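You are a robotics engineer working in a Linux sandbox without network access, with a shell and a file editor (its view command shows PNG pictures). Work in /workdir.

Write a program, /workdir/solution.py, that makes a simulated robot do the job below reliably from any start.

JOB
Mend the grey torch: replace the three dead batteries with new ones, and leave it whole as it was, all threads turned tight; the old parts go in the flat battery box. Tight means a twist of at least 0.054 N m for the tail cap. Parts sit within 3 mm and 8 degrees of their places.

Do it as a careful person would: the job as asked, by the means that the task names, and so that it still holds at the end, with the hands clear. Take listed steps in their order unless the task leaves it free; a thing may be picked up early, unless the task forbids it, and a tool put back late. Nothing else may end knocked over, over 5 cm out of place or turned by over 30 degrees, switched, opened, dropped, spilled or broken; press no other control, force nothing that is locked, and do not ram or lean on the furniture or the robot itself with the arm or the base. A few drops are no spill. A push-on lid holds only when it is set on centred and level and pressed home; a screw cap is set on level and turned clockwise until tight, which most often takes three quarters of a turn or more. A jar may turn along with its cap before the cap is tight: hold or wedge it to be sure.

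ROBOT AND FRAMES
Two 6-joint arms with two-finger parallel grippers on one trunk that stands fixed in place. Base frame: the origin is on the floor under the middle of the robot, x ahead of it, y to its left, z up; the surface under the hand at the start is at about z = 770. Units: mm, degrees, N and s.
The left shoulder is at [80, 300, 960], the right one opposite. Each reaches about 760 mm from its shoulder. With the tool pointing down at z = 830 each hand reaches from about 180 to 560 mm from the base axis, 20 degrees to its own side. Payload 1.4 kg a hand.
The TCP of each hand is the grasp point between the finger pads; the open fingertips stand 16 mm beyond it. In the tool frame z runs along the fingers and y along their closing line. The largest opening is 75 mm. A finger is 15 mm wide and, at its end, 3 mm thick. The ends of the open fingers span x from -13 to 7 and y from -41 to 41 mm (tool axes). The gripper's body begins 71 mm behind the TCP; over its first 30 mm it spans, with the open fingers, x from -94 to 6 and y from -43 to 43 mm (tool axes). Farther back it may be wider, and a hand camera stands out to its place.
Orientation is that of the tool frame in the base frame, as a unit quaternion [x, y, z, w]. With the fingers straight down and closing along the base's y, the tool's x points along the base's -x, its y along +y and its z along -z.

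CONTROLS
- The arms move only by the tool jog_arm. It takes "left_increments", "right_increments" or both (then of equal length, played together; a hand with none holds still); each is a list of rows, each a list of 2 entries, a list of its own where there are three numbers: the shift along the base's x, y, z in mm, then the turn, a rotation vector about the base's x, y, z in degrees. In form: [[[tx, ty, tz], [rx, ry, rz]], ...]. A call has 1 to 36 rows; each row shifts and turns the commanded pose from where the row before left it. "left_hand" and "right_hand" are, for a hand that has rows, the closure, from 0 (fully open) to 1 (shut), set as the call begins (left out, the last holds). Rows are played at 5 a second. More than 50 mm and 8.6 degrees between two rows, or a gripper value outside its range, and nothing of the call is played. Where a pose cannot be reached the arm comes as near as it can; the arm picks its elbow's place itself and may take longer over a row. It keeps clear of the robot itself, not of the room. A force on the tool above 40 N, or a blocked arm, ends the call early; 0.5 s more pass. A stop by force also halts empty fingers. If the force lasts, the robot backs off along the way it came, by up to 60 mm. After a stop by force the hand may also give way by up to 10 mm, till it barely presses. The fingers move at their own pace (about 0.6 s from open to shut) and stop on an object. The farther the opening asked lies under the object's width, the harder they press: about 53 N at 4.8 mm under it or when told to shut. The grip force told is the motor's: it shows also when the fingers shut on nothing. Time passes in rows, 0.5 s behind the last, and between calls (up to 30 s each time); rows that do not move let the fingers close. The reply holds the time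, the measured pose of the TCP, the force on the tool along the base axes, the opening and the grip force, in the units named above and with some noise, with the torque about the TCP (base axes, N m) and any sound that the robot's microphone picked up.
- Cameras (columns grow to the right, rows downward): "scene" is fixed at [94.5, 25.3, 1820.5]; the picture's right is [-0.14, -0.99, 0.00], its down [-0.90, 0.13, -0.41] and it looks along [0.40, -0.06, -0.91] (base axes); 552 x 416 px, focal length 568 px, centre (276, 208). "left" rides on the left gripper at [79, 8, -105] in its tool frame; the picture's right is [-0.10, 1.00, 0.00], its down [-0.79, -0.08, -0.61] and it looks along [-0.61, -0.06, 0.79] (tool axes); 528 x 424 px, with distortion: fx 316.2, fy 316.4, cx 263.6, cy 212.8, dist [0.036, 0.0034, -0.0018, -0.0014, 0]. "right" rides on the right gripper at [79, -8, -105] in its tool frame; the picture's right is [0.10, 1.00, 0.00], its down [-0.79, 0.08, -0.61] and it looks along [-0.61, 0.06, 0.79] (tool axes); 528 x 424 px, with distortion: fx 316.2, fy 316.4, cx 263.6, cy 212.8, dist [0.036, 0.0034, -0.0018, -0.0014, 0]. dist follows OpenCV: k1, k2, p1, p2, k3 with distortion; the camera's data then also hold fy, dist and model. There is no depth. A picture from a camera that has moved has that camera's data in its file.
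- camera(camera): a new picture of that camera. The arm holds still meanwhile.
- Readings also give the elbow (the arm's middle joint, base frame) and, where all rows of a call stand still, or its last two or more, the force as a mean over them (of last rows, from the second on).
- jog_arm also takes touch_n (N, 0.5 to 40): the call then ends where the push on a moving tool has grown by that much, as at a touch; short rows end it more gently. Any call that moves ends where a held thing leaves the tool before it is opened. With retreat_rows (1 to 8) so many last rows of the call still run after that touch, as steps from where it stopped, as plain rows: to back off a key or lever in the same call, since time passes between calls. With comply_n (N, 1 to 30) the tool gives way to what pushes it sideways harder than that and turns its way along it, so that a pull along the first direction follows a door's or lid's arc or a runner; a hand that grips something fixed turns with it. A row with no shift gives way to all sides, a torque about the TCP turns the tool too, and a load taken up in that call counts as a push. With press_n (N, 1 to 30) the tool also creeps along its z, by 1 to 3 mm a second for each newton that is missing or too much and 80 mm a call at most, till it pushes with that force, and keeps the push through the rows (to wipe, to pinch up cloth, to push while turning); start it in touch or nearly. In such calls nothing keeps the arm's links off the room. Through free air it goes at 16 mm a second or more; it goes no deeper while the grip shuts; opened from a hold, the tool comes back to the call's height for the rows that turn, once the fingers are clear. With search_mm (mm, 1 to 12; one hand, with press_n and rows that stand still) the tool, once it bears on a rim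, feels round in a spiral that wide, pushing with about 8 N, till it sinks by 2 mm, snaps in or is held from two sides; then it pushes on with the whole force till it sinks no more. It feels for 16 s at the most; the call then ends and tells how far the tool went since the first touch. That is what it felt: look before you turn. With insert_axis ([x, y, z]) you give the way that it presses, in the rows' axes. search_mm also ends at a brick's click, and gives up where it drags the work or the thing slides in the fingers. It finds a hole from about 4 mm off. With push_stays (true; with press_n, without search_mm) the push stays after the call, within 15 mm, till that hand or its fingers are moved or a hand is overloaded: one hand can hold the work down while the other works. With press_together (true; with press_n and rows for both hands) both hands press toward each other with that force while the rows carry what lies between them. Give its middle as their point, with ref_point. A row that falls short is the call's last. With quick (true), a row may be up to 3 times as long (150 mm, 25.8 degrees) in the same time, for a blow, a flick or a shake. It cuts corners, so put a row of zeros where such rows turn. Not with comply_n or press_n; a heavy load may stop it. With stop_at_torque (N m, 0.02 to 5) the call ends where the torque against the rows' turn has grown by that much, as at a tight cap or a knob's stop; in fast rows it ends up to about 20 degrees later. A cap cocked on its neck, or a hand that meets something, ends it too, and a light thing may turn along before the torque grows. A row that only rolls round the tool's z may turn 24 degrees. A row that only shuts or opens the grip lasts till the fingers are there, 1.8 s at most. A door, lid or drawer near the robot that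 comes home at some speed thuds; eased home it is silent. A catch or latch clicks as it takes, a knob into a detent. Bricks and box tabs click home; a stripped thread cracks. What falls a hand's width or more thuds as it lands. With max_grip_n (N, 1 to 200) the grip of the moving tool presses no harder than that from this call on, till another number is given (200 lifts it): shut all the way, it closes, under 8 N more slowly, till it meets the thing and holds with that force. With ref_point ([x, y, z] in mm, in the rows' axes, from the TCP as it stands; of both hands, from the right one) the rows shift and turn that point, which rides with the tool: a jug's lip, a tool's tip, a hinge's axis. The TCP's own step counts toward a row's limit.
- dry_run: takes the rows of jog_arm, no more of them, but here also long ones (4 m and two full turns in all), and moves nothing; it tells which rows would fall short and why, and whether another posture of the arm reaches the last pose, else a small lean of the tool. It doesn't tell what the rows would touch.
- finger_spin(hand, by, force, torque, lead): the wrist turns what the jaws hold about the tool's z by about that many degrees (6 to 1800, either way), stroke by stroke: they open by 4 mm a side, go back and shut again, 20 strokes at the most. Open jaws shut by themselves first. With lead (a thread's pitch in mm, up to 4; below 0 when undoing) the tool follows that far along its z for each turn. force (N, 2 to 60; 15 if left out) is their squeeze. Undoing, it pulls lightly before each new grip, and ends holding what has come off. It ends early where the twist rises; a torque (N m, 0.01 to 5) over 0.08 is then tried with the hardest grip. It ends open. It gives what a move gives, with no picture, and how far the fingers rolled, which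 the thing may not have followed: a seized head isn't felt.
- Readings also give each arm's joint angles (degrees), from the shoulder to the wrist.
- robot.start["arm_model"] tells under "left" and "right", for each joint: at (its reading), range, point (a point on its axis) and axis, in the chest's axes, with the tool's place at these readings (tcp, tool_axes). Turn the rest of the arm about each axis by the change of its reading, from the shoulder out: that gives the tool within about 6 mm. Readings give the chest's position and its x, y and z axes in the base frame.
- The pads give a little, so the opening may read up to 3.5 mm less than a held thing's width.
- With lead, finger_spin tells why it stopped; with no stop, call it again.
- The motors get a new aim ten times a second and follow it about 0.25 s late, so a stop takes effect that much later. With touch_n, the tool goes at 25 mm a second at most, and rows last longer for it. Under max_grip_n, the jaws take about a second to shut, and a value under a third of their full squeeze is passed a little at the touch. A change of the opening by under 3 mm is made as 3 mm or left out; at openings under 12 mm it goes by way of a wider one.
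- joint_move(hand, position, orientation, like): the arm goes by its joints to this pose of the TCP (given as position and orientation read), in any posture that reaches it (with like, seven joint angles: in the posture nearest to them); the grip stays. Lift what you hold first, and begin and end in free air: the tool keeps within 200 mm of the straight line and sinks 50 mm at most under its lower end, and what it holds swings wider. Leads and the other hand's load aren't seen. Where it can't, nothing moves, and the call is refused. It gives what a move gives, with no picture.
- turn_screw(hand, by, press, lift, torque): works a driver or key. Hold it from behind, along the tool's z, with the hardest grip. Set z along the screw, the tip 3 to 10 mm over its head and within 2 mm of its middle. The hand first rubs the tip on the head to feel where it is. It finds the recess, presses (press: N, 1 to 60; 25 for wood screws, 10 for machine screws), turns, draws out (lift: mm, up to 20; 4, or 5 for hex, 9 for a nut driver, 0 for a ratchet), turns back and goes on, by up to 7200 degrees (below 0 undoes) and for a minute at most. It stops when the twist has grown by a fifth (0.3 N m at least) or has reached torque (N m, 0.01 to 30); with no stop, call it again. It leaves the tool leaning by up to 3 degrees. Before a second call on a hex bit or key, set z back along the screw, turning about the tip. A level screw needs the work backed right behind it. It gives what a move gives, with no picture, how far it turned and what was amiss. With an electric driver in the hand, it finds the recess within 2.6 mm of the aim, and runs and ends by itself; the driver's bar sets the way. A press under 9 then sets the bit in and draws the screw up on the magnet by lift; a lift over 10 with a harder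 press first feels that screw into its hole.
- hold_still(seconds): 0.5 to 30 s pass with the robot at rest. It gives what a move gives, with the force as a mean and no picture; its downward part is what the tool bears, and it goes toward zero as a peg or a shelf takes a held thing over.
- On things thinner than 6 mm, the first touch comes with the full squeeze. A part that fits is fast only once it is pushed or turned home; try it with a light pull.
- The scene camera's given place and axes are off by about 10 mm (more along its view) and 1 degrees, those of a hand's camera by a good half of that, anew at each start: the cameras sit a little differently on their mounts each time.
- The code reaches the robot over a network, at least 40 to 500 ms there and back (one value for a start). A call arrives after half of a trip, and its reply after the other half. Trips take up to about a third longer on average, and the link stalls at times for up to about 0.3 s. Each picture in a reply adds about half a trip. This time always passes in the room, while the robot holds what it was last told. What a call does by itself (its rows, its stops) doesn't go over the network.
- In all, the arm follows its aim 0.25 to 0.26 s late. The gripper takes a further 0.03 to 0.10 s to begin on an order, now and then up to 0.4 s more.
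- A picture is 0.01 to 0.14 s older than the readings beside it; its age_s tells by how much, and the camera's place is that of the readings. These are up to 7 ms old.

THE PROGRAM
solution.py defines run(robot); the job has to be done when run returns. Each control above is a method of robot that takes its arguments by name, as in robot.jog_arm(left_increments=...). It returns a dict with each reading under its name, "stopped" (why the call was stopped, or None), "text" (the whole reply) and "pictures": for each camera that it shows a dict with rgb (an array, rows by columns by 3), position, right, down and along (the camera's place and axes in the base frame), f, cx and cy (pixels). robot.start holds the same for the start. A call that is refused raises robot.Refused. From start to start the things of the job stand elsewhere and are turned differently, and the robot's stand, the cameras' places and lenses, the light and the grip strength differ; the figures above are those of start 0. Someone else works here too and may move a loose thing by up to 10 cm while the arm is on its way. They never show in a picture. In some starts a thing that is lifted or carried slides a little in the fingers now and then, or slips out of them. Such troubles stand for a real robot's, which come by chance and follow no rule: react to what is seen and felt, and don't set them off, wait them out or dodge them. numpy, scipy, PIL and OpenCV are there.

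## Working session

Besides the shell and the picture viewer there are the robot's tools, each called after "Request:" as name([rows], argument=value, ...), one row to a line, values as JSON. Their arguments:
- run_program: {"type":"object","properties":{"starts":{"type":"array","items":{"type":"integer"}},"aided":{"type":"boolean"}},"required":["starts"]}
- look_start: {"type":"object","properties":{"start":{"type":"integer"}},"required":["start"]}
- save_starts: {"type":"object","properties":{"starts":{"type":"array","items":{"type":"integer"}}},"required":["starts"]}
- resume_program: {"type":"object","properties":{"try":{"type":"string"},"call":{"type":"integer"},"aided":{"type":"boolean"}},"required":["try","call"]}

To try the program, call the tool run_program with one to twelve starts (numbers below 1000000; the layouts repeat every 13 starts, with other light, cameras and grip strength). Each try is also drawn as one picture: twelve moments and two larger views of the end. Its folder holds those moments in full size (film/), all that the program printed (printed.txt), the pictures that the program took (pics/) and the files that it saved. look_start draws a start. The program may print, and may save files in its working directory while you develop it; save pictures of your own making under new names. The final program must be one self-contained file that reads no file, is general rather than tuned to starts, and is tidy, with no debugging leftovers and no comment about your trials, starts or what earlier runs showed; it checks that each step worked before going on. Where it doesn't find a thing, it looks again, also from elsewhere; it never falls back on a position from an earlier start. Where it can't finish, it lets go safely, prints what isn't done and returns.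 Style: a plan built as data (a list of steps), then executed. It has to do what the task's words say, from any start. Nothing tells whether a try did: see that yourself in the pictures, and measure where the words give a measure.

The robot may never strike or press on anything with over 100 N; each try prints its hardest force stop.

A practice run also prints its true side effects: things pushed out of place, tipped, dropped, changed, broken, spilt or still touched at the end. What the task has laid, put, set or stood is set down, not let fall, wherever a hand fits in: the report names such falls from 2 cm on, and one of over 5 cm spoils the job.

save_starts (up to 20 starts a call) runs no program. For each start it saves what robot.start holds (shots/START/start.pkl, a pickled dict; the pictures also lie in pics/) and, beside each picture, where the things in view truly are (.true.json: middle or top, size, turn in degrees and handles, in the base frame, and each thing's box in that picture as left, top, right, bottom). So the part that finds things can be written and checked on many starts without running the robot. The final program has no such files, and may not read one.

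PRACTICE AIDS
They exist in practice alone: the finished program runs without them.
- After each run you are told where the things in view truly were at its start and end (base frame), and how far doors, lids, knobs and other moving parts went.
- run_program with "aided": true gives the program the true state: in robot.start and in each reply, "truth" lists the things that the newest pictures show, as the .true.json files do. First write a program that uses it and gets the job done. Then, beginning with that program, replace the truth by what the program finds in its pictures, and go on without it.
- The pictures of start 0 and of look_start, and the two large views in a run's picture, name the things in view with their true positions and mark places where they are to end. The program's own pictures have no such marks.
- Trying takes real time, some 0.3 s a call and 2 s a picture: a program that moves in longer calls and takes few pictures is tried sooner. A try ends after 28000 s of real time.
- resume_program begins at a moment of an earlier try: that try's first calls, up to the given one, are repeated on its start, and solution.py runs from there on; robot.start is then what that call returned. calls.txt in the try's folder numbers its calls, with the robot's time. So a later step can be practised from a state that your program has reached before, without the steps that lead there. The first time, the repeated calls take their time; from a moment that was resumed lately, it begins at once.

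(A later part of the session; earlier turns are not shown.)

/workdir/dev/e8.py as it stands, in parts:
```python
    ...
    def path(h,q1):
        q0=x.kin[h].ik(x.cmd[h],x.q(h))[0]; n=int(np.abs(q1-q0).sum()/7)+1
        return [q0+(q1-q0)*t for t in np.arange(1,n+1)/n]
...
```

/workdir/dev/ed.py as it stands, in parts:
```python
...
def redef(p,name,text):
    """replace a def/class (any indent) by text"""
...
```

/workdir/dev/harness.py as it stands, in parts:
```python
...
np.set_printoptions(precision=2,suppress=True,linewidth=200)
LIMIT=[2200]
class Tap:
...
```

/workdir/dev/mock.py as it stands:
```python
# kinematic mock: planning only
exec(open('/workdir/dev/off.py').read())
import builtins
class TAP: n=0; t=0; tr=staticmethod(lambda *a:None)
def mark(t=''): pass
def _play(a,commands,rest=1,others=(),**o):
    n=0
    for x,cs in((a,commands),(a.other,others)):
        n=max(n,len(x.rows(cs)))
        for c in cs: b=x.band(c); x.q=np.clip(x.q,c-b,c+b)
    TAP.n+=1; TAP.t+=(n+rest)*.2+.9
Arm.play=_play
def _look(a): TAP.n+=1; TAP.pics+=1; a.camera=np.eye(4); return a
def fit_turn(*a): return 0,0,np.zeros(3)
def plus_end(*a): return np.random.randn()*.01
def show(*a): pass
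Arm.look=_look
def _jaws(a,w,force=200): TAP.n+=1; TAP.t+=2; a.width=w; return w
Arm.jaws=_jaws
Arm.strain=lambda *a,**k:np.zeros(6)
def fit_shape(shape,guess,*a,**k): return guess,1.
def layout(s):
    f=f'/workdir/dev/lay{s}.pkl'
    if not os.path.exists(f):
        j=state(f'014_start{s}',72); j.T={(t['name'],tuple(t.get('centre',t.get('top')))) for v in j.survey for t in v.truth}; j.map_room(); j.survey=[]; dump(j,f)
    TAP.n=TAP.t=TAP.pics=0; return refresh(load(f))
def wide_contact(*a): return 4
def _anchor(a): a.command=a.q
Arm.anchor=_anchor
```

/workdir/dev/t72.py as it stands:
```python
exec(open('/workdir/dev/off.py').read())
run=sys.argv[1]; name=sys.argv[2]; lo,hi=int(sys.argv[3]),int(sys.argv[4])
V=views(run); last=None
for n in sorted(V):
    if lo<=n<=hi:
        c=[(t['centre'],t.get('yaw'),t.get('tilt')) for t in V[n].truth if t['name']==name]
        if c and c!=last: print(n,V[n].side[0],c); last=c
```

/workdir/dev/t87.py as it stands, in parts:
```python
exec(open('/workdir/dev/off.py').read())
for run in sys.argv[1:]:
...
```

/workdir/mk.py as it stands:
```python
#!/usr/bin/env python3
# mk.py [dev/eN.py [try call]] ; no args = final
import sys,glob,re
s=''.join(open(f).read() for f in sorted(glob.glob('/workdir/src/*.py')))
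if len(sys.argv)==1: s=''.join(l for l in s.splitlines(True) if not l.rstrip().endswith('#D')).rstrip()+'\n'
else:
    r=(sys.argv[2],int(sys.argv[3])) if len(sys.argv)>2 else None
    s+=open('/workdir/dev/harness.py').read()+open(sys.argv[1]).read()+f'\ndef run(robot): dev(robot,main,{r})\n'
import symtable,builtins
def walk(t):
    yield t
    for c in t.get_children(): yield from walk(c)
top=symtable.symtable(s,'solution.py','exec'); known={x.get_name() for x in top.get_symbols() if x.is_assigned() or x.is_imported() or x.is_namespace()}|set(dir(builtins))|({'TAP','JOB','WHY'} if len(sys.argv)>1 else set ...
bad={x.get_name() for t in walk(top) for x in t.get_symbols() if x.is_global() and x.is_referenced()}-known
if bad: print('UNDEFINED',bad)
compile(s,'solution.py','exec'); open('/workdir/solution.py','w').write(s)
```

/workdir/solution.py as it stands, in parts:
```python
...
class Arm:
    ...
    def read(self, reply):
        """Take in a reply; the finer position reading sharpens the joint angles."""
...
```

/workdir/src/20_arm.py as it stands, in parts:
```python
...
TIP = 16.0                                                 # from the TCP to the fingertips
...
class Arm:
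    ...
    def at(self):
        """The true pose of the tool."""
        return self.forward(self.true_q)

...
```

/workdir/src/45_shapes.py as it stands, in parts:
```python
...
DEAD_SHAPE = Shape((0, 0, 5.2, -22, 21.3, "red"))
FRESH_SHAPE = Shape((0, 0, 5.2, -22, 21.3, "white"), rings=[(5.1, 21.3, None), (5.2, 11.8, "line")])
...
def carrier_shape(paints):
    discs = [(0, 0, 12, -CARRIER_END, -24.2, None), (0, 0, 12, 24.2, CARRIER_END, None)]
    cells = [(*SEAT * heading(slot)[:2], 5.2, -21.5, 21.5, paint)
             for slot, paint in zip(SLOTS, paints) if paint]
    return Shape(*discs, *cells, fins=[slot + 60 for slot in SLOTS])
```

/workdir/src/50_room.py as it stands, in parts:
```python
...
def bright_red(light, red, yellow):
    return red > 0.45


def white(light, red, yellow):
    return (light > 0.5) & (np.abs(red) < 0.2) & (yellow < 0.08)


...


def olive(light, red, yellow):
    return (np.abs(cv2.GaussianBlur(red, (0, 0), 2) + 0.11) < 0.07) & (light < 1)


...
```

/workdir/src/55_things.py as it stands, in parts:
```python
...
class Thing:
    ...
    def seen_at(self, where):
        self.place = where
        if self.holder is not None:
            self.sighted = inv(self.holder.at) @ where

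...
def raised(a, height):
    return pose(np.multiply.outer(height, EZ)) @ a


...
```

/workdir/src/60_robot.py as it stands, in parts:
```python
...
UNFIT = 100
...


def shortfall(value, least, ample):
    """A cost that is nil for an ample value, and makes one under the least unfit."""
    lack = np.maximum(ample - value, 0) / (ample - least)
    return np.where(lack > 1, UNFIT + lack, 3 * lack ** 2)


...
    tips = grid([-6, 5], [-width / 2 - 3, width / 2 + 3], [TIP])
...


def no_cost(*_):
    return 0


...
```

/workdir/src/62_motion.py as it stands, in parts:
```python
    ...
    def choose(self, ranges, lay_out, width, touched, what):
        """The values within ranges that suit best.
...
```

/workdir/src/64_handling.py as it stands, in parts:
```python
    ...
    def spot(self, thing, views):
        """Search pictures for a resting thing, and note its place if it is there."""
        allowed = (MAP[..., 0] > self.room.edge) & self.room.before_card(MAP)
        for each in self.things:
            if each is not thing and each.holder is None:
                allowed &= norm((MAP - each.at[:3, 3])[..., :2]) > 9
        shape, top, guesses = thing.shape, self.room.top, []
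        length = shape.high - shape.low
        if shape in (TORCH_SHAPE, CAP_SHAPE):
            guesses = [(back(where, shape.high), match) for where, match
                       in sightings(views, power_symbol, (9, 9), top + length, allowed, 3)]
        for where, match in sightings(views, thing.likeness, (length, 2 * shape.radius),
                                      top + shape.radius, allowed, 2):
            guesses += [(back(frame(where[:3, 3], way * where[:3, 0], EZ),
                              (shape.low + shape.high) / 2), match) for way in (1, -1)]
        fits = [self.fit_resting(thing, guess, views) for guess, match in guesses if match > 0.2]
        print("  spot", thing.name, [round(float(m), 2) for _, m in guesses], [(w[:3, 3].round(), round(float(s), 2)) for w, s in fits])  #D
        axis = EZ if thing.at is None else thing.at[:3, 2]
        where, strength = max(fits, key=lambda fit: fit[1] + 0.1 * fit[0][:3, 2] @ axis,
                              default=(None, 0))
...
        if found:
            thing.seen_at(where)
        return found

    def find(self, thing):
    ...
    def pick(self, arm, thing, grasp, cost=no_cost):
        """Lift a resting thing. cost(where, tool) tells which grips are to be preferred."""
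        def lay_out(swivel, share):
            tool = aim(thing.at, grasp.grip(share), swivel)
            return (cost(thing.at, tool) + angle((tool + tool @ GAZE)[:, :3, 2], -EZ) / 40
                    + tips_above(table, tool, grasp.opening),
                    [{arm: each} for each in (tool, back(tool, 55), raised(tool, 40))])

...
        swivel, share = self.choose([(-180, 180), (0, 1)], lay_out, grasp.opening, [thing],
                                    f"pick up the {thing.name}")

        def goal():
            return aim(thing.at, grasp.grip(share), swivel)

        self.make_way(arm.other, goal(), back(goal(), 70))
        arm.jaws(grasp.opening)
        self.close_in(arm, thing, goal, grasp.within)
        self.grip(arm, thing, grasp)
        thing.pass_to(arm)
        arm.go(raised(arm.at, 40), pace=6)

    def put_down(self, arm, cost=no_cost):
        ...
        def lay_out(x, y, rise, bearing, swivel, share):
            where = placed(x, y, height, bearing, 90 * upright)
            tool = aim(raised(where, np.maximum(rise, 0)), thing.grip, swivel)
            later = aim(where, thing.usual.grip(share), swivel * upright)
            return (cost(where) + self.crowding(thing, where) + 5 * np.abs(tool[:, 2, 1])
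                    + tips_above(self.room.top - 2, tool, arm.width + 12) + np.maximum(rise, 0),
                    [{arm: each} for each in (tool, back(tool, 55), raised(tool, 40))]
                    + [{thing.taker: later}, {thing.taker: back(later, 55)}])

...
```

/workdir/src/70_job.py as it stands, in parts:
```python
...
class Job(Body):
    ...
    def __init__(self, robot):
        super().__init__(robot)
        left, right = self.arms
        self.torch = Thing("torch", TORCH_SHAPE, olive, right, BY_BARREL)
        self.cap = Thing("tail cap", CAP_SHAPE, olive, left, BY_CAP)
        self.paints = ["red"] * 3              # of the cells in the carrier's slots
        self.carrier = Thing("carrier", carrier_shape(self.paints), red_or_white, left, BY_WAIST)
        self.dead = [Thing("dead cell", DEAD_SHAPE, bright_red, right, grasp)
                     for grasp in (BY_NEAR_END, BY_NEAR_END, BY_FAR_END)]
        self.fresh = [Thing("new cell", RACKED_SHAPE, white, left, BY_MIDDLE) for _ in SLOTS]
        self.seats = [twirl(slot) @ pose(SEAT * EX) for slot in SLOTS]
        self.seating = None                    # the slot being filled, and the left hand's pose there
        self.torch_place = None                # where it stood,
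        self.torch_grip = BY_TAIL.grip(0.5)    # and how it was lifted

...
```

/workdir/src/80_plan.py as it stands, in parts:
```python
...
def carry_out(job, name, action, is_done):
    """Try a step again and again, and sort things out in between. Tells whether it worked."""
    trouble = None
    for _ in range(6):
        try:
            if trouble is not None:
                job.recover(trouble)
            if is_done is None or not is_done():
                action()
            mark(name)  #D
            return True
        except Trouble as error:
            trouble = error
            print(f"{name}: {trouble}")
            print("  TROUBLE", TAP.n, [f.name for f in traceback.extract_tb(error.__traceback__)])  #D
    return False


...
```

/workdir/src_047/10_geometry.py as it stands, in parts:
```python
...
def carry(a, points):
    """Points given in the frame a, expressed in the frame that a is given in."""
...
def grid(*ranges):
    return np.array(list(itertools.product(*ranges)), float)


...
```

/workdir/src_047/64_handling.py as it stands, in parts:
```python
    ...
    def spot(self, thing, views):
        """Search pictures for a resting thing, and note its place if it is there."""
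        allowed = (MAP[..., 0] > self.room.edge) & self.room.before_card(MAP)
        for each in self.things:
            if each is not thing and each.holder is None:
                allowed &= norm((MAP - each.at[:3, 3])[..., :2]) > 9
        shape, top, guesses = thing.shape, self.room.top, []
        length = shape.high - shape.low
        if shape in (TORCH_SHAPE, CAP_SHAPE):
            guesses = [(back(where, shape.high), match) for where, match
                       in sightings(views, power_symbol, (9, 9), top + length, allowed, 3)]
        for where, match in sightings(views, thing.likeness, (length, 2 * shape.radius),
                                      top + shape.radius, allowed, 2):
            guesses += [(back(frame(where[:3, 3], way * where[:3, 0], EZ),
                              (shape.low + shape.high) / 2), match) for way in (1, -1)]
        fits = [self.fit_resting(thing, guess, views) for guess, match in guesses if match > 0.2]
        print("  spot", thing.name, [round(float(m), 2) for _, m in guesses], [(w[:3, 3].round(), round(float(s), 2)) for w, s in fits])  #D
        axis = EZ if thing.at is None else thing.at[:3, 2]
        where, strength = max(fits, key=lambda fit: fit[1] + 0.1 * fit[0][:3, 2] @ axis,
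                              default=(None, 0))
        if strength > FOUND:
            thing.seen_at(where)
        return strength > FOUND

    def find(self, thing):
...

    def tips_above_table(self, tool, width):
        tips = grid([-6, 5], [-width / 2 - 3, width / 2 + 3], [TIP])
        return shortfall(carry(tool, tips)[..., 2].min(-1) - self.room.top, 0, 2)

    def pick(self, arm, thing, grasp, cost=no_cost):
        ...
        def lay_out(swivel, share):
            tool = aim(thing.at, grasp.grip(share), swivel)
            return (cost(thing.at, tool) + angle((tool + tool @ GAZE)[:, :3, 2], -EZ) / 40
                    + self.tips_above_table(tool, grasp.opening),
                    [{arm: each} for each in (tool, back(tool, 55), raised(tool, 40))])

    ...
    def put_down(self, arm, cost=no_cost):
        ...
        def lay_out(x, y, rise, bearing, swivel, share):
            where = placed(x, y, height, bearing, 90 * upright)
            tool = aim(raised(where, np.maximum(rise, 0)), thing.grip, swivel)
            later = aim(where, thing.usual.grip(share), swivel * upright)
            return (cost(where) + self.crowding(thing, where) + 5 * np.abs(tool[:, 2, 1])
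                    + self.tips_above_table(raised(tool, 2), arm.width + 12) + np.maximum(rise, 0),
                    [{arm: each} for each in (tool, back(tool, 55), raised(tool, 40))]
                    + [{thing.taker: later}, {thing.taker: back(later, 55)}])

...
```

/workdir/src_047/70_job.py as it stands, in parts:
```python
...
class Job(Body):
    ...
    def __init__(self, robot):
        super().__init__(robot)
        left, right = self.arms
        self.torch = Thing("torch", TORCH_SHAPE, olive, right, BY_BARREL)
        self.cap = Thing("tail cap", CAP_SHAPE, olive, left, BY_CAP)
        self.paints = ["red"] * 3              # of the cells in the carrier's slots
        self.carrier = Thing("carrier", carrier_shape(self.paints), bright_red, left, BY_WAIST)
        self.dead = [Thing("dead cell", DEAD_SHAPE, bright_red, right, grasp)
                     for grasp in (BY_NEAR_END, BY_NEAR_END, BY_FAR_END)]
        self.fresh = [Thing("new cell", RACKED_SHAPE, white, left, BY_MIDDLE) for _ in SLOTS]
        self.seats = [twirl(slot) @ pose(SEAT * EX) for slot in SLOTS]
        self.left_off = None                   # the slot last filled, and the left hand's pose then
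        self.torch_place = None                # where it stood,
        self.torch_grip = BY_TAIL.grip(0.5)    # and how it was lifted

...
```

```bash
cd /workdir && python3 - <<'E'
import sys; sys.path.insert(0,'/workdir/dev'); from ed import *
redef('64','tips_above_table','')
sub('60','''def no_cost''','''def tips_above(level, tool, width):
    """A cost for fingertips that come down to a level."""
    tips = grid([-6, 5], [-width / 2 - 3, width / 2 + 3], [TIP])
    return shortfall(carry(tool, tips)[..., 2].min(-1) - level, 0, 2)


def no_cost''')
sub('64','self.tips_above_table(tool, grasp.opening)','tips_above(table, tool, grasp.opening)',
'''        swivel, share = self.choose([(-180, 180), (0, 1)]''','''        table = min(self.room.top, thing.at[2, 3] - thing.shape.radius)
        swivel, share = self.choose([(-180, 180), (0, 1)]''',
'self.tips_above_table(raised(tool, 2), arm.width + 12)','tips_above(self.room.top - 2, tool, arm.width + 12)',
'''        if strength > FOUND:
            thing.seen_at(where)
        return strength > FOUND
''','''        found = strength > (CELL_FOUND if shape in (DEAD_SHAPE, FRESH_SHAPE) else FOUND)
        if found:
            thing.seen_at(where)
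        return found
''')
sub('60','''FOUND = 0.3                                                # edges this strong show a thing
''','''FOUND = 0.3                                                # edges this strong show a thing,
CELL_FOUND = 0.75                                          # and a brightly coloured one
''')
sub('50','''def olive(''','''def red_or_white(*colour):
    return bright_red(*colour) | white(*colour)


def olive(''')
sub('70','carrier_shape(self.paints), bright_red,','carrier_shape(self.paints), red_or_white,')
E
grep -E "mark|TROUBLE|^[a-z].*:" runs/047_start40/log.txt | cut -c1-130 | tail -32; sed -n '/mark.*find the flat/,$p' runs/047_start40/log.txt | cut -c1-150 | head -40
```

```text
== mark 72 t=176 calibrate the arms 04:01 192 MB
== mark 84 t=210 find the torch and the new cells 04:01 316 MB
== mark 120 t=272 take the torch 04:04 316 MB
== mark 188 t=422 unscrew the tail cap 04:12 316 MB
== mark 199 t=442 set the tail cap aside 04:13 316 MB
== mark 241 t=520 take out the carrier 04:16 316 MB
== mark 307 t=650 pull out dead cell 1 04:21 316 MB
== mark 318 t=673 lay dead cell 1 aside 04:22 316 MB
== mark 344 t=725 fetch new cell 1 04:24 316 MB
== mark 414 t=836 put in new cell 1 04:28 316 MB
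== mark 489 t=978 pull out dead cell 2 04:33 316 MB
== mark 503 t=1005 lay dead cell 2 aside 04:33 316 MB
== mark 532 t=1056 fetch new cell 2 04:35 316 MB
== mark 615 t=1183 put in new cell 2 04:39 316 MB
== mark 683 t=1324 pull out dead cell 3 04:44 316 MB
== mark 697 t=1354 lay dead cell 3 aside 04:45 316 MB
== mark 723 t=1402 fetch new cell 3 04:46 316 MB
== mark 797 t=1517 put in new cell 3 04:50 316 MB
put the carrier back: the carrier does not go into the torch
  TROUBLE 891 ['carry_out', 'insert_carrier']
== mark 958 t=1787 put the carrier back 05:02 316 MB
== mark 1107 t=2067 screw the tail cap tight 05:14 316 MB
== mark 1129 t=2107 free the right hand 05:15 316 MB
== mark 1137 t=2127 find the flat battery box 05:17 316 MB
== mark 1179 t=2201 end 05:21 373 MB
== mark 1137 t=2127 find the flat battery box 05:17 316 MB
  choose pick up the dead cell [-0.01  0.  ] 2.19
  choose make way [325.48 281.68 851.49  17.69] 1.91
  measure 1141 r dead cell [-0.   0.5 -0.3  0.   0.4 -0.2] 0.9
  measure 1147 r dead cell [-0.   0.4 -0.2  0.   0.3  0. ] 0.85
  measure 1151 r dead cell [ 0.1  0.4 -0.2  0.   0.4  0. ] 0.65
  grip 1156 dead cell 9.4
  measure 1158 r dead cell [ 0.  0.  0. -0. -0.  0.] 0.0
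  choose reach into the box [-25.6    3.08 -10.87] 0.97
  measure 1160 r dead cell [ 0.  0.  0. -0.  0. -0.] 0.0
  box 1160 [-1.   1.7 -0.6  0.1 -0.1 -0.1] 0.552047744509665
  measure 1164 r dead cell [ 0.  0.  0. -0.  0. -0.] 0.0
  box 1164 [ 2.4 -1.5 -0.1  0.   0.   0.2] 0.5377562088750938
Traceback (most recent call last):
  File "solution.py", line 2514, in dev
    try: main(JOB)
         ~~~~^^^^^
  File "solution.py", line 2519, in main
    def main(j): whole(j)
                 ~~~~~^^^
  File "solution.py", line 2491, in whole
    if not carry_out(j,*st): print('FAILED',st[0]); return
           ~~~~~~~~~^^^^^^^
  File "solution.py", line 2399, in carry_out
    action()
    ~~~~~~^^
  File "solution.py", line 2347, in box_cell
    right.go(tool(*choice), 2, pace=3)
    ~~~~~~~~^^^^^^^^^^^^^^^^^^^^^^^^^^
  File "solution.py", line 413, in go
    self.follow(self.line([goal], pace), rest=2)
    ~~~~~~~~~~~^^^^^^^^^^^^^^^^^^^^^^^^^^^^^^^^^
  File "solution.py", line 364, in follow
    self.play(self.leading(path), rest)
    ~~~~~~~~~^^^^^^^^^^^^^^^^^^^^^^^^^^
  File "solution.py", line 334, in play
    reply = self.call("jog_arm", **options)
  File "solution.py", line 1315, in call
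    reply = getattr(self.robot, name)(**options)
  File "solution.py", line 2428, in f
```

```bash
cd /workdir && sed -i 's/LIMIT=\[2200\]/LIMIT=[3000]/' dev/harness.py; grep -B7 -A5 "TROUBLE 205" runs/047_start43/log.txt | cut -c1-260; grep -B8 -A26 "TROUBLE 859" runs/047_start46/log.txt | cut -c1-150; python3 dev/t72.py 047_start46 torch 240 862 | cut -c1-120 | uniq -f2 | head -30
```

```text
  measure 188 l tail cap [-0.2  0.  -0.2  1.6 -0.2 -0. ] 0.55
  measure 199 l tail cap [-2.2 -1.  -0.8 -0.   0.  -0. ] 0.74
== mark 199 t=420 set the tail cap aside 04:13 258 MB
  choose take out the carrier [413.65 -23.05 922.21 -90.08   4.64  15.39  75.54   0.99] 2.68
  measure 204 r torch [-0.9  0.3 -1.  -2.2 -0.  -0.7] 0.74
    way [-21.  52.  62.  67.  89.  55.] [ 73.  40.  95.  -5. 157. -49.] [ 39.  32.  31.  31.  16.   3.  -2. -13. -30. -35. -32. -32. -30. -27. -39. -55. -62. -56. -65. -68. -43. -50. -57. -32.  -4.  -1.   6.  27.  34.]
take out the carrier: the left hand finds no free way
  TROUBLE 205 ['carry_out', 'take_out_carrier', 'close_in', 'travel']
  choose take out the carrier [ 352.05   -1.49  965.   -159.54    3.8   -49.48   18.38    0.03] 2.93
  measure 212 r torch [ 0.2 -0.5 -0.7 -0.2  0.5 -0.6] 0.74
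  measure 216 l torch [-0.4 -0.4  0.4  0.6 -2.  -1.5] 0.71
  measure 218 l torch [-0.1 -0.1  0.   0.1 -0.2 -0. ] 0.73
  measure 221 l torch [ 0.3 -0.3  0.1 -0.1  0.4 -0.1] 0.6
  measure 844 l carrier [ 1.   1.4  0.5 -2.4 -0.8 -0.5] 0.5 turn -2+-5 err 11
  measure 847 l carrier [ 0.1 -0.1  0.2 -0.   0.1 -0.1] 0.53 turn 0+-5 err 10
  grip 851 carrier 20.4
  measure 855 l carrier [ 0.4  0.8 -0.6 11.7  7.4  6. ] 0.81 turn 15+-10 err -6
  choose pick up the torch [-0.02  0.98] 1.01
  choose make way [412.73 153.67 850.   -25.71] 1.62
  measure 859 r torch [ 6.2  1.1 -2.1 -0.1 -0.7 -1. ] 0.05
put the carrier back: the torch is not where it should be
  TROUBLE 859 ['carry_out', 'insert_carrier', 'hold', 'pick', 'close_in', 'measure']
  choose look [  0.36  -0.18 144.79 310.  ] 0.68
  choose look [  0.21   0.34 143.53 310.16] 0.26
  choose look [ -0.32   0.24 114.81 310.1 ] 0.21
  spot torch [0.71, 0.71, 0.49, 0.49] [(array([236., 101., 785.]), 0.38), (array([221.,  96., 785.]), 0.29), (array([205.,  89., 785.]), 0.18), (array
  measure 869 l carrier [ -0.2  -0.4   0.5 -14.   -2.8  -4.6] 0.87 turn -15+-4 err 4
  choose pick up the torch [12.48  0.1 ] 104.56
    cost [0.45] [12.5  0.1]
      [('right', array([  65.,   35.,  106.,   31.,   81., -135.]), np.float64(-11.0))] room [7.9]
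      [('right', array([  63.,   27.,  104.,   40.,   81., -136.]), np.float64(-13.0))] room [15.6]
      [('right', array([  65.,   30.,  103.,   38.,   81., -135.]), np.float64(-11.0))] room [7.9]
  choose pick up the torch [12.01  0.96] 0.59
  choose make way [435.06 197.28 850.     1.66] 1.61
  measure 873 r torch [ 0.3  0.  -1.3 -0.3  0.9  0.6] 0.55
  measure 875 r torch [-0.5  0.6  0.3 -0.2  0.5  0.3] 0.56
  measure 877 r torch [-0.1  0.9 -1.  -0.1  0.1  0.7] 0.55
  grip 880 torch 28.0
  choose set down the torch [287.09  53.83 -16.78  -9.72  -0.14   0.48] 0.29
  measure 883 r torch [ 0.   0.1  0.  -0.3 -1.6 -0.1] 0.48
  measure 894 r torch [ 1.2  1.9 -0.7  0.   0.2 -0.4] 0.48
put the carrier back: there is no room or reach to pick up the torch
  TROUBLE 894 ['carry_out', 'insert_carrier', 'hold', 'pick', 'choose']
  measure 897 l carrier [ 0.3 -0.   0.3 -0.1  0.1  0.2] 0.89 turn 0+-4 err 1
  choose pick up the torch [-1.01  0.62] 0.88
  measure 900 r torch [ 0.3  0.9 -1.3  0.1  0.7  0. ] 0.69
  measure 902 r torch [ 0.5 -0.3 -0.4 -0.2 -1.3 -0.1] 0.7
  measure 904 r torch [-0.7  0.6  0.8 -0.  -0.1  0.2] 0.74
242 l [([255.0, 64.0, 904.0], 85.0, 87)]
245 r [([290.0, 68.0, 822.0], -99.0, 90)]
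254 r [([289.0, 69.0, 786.0], -100.0, 90)]
859 r [([239.0, 101.0, 786.0], -69.0, 90)]
```

```bash
cd /workdir && python3 - <<'E'
import sys; sys.path.insert(0,'/workdir/dev'); from ed import *
sub('80','for _ in range(6):','for _ in range(8):','except Trouble as error:','except (Trouble, ValueError) as error:')
E
export OMP_NUM_THREADS=1 OPENBLAS_NUM_THREADS=1; (timeout 560 python3 dev/t16.py 0 1 2 3 4 5 > /tmp/m1.txt 2>&1 &  timeout 560 python3 dev/t16.py 6 7 9 10 11 > /tmp/m2.txt 2>&1; wait); cut -c1-200 /tmp/m1.txt /tmp/m2.txt | head -80
```

```text
--- 0 324.0
32.3 1068 592 193 torch off [-0. -0.  3.]
--- 1 228.0
34.0 1067 590 193 torch off [-0.  0.  3.]
--- 2 176.0
29.0 1096 590 193 torch off [-1.  0.  3.]
--- 3 228.0
29.4 1084 596 193 torch off [-0.  0.  3.]
--- 4 228.0
31.7 1082 589 193 torch off [-2.  0.  3.]
--- 5 280.0
27.2 1087 593 193 torch off [-1. -0.  3.]
--- 6 228.0
33.1 1073 589 193 torch off [-0. -0.  3.]
--- 7 176.0
33.7 1085 594 193 torch off [-0.  0.  3.]
--- 9 176.0
27.4 1073 586 193 torch off [-4.  1.  3.]
--- 10 284.0
29.6 1136 618 202 torch off [-1. -0.  3.]
--- 11 176.0
32.4 1167 625 202 torch off [-1.  0.  3.]
```

```bash
cd /workdir && rm -f STOP && cp -r src src_049 && ./mk.py dev/all.py && python3 -c "import ast;ast.parse(open('solution.py').read())"; df -h /workdir | tail -1
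```

```text
/dev/vda        252G   11G   71G  13% /
```

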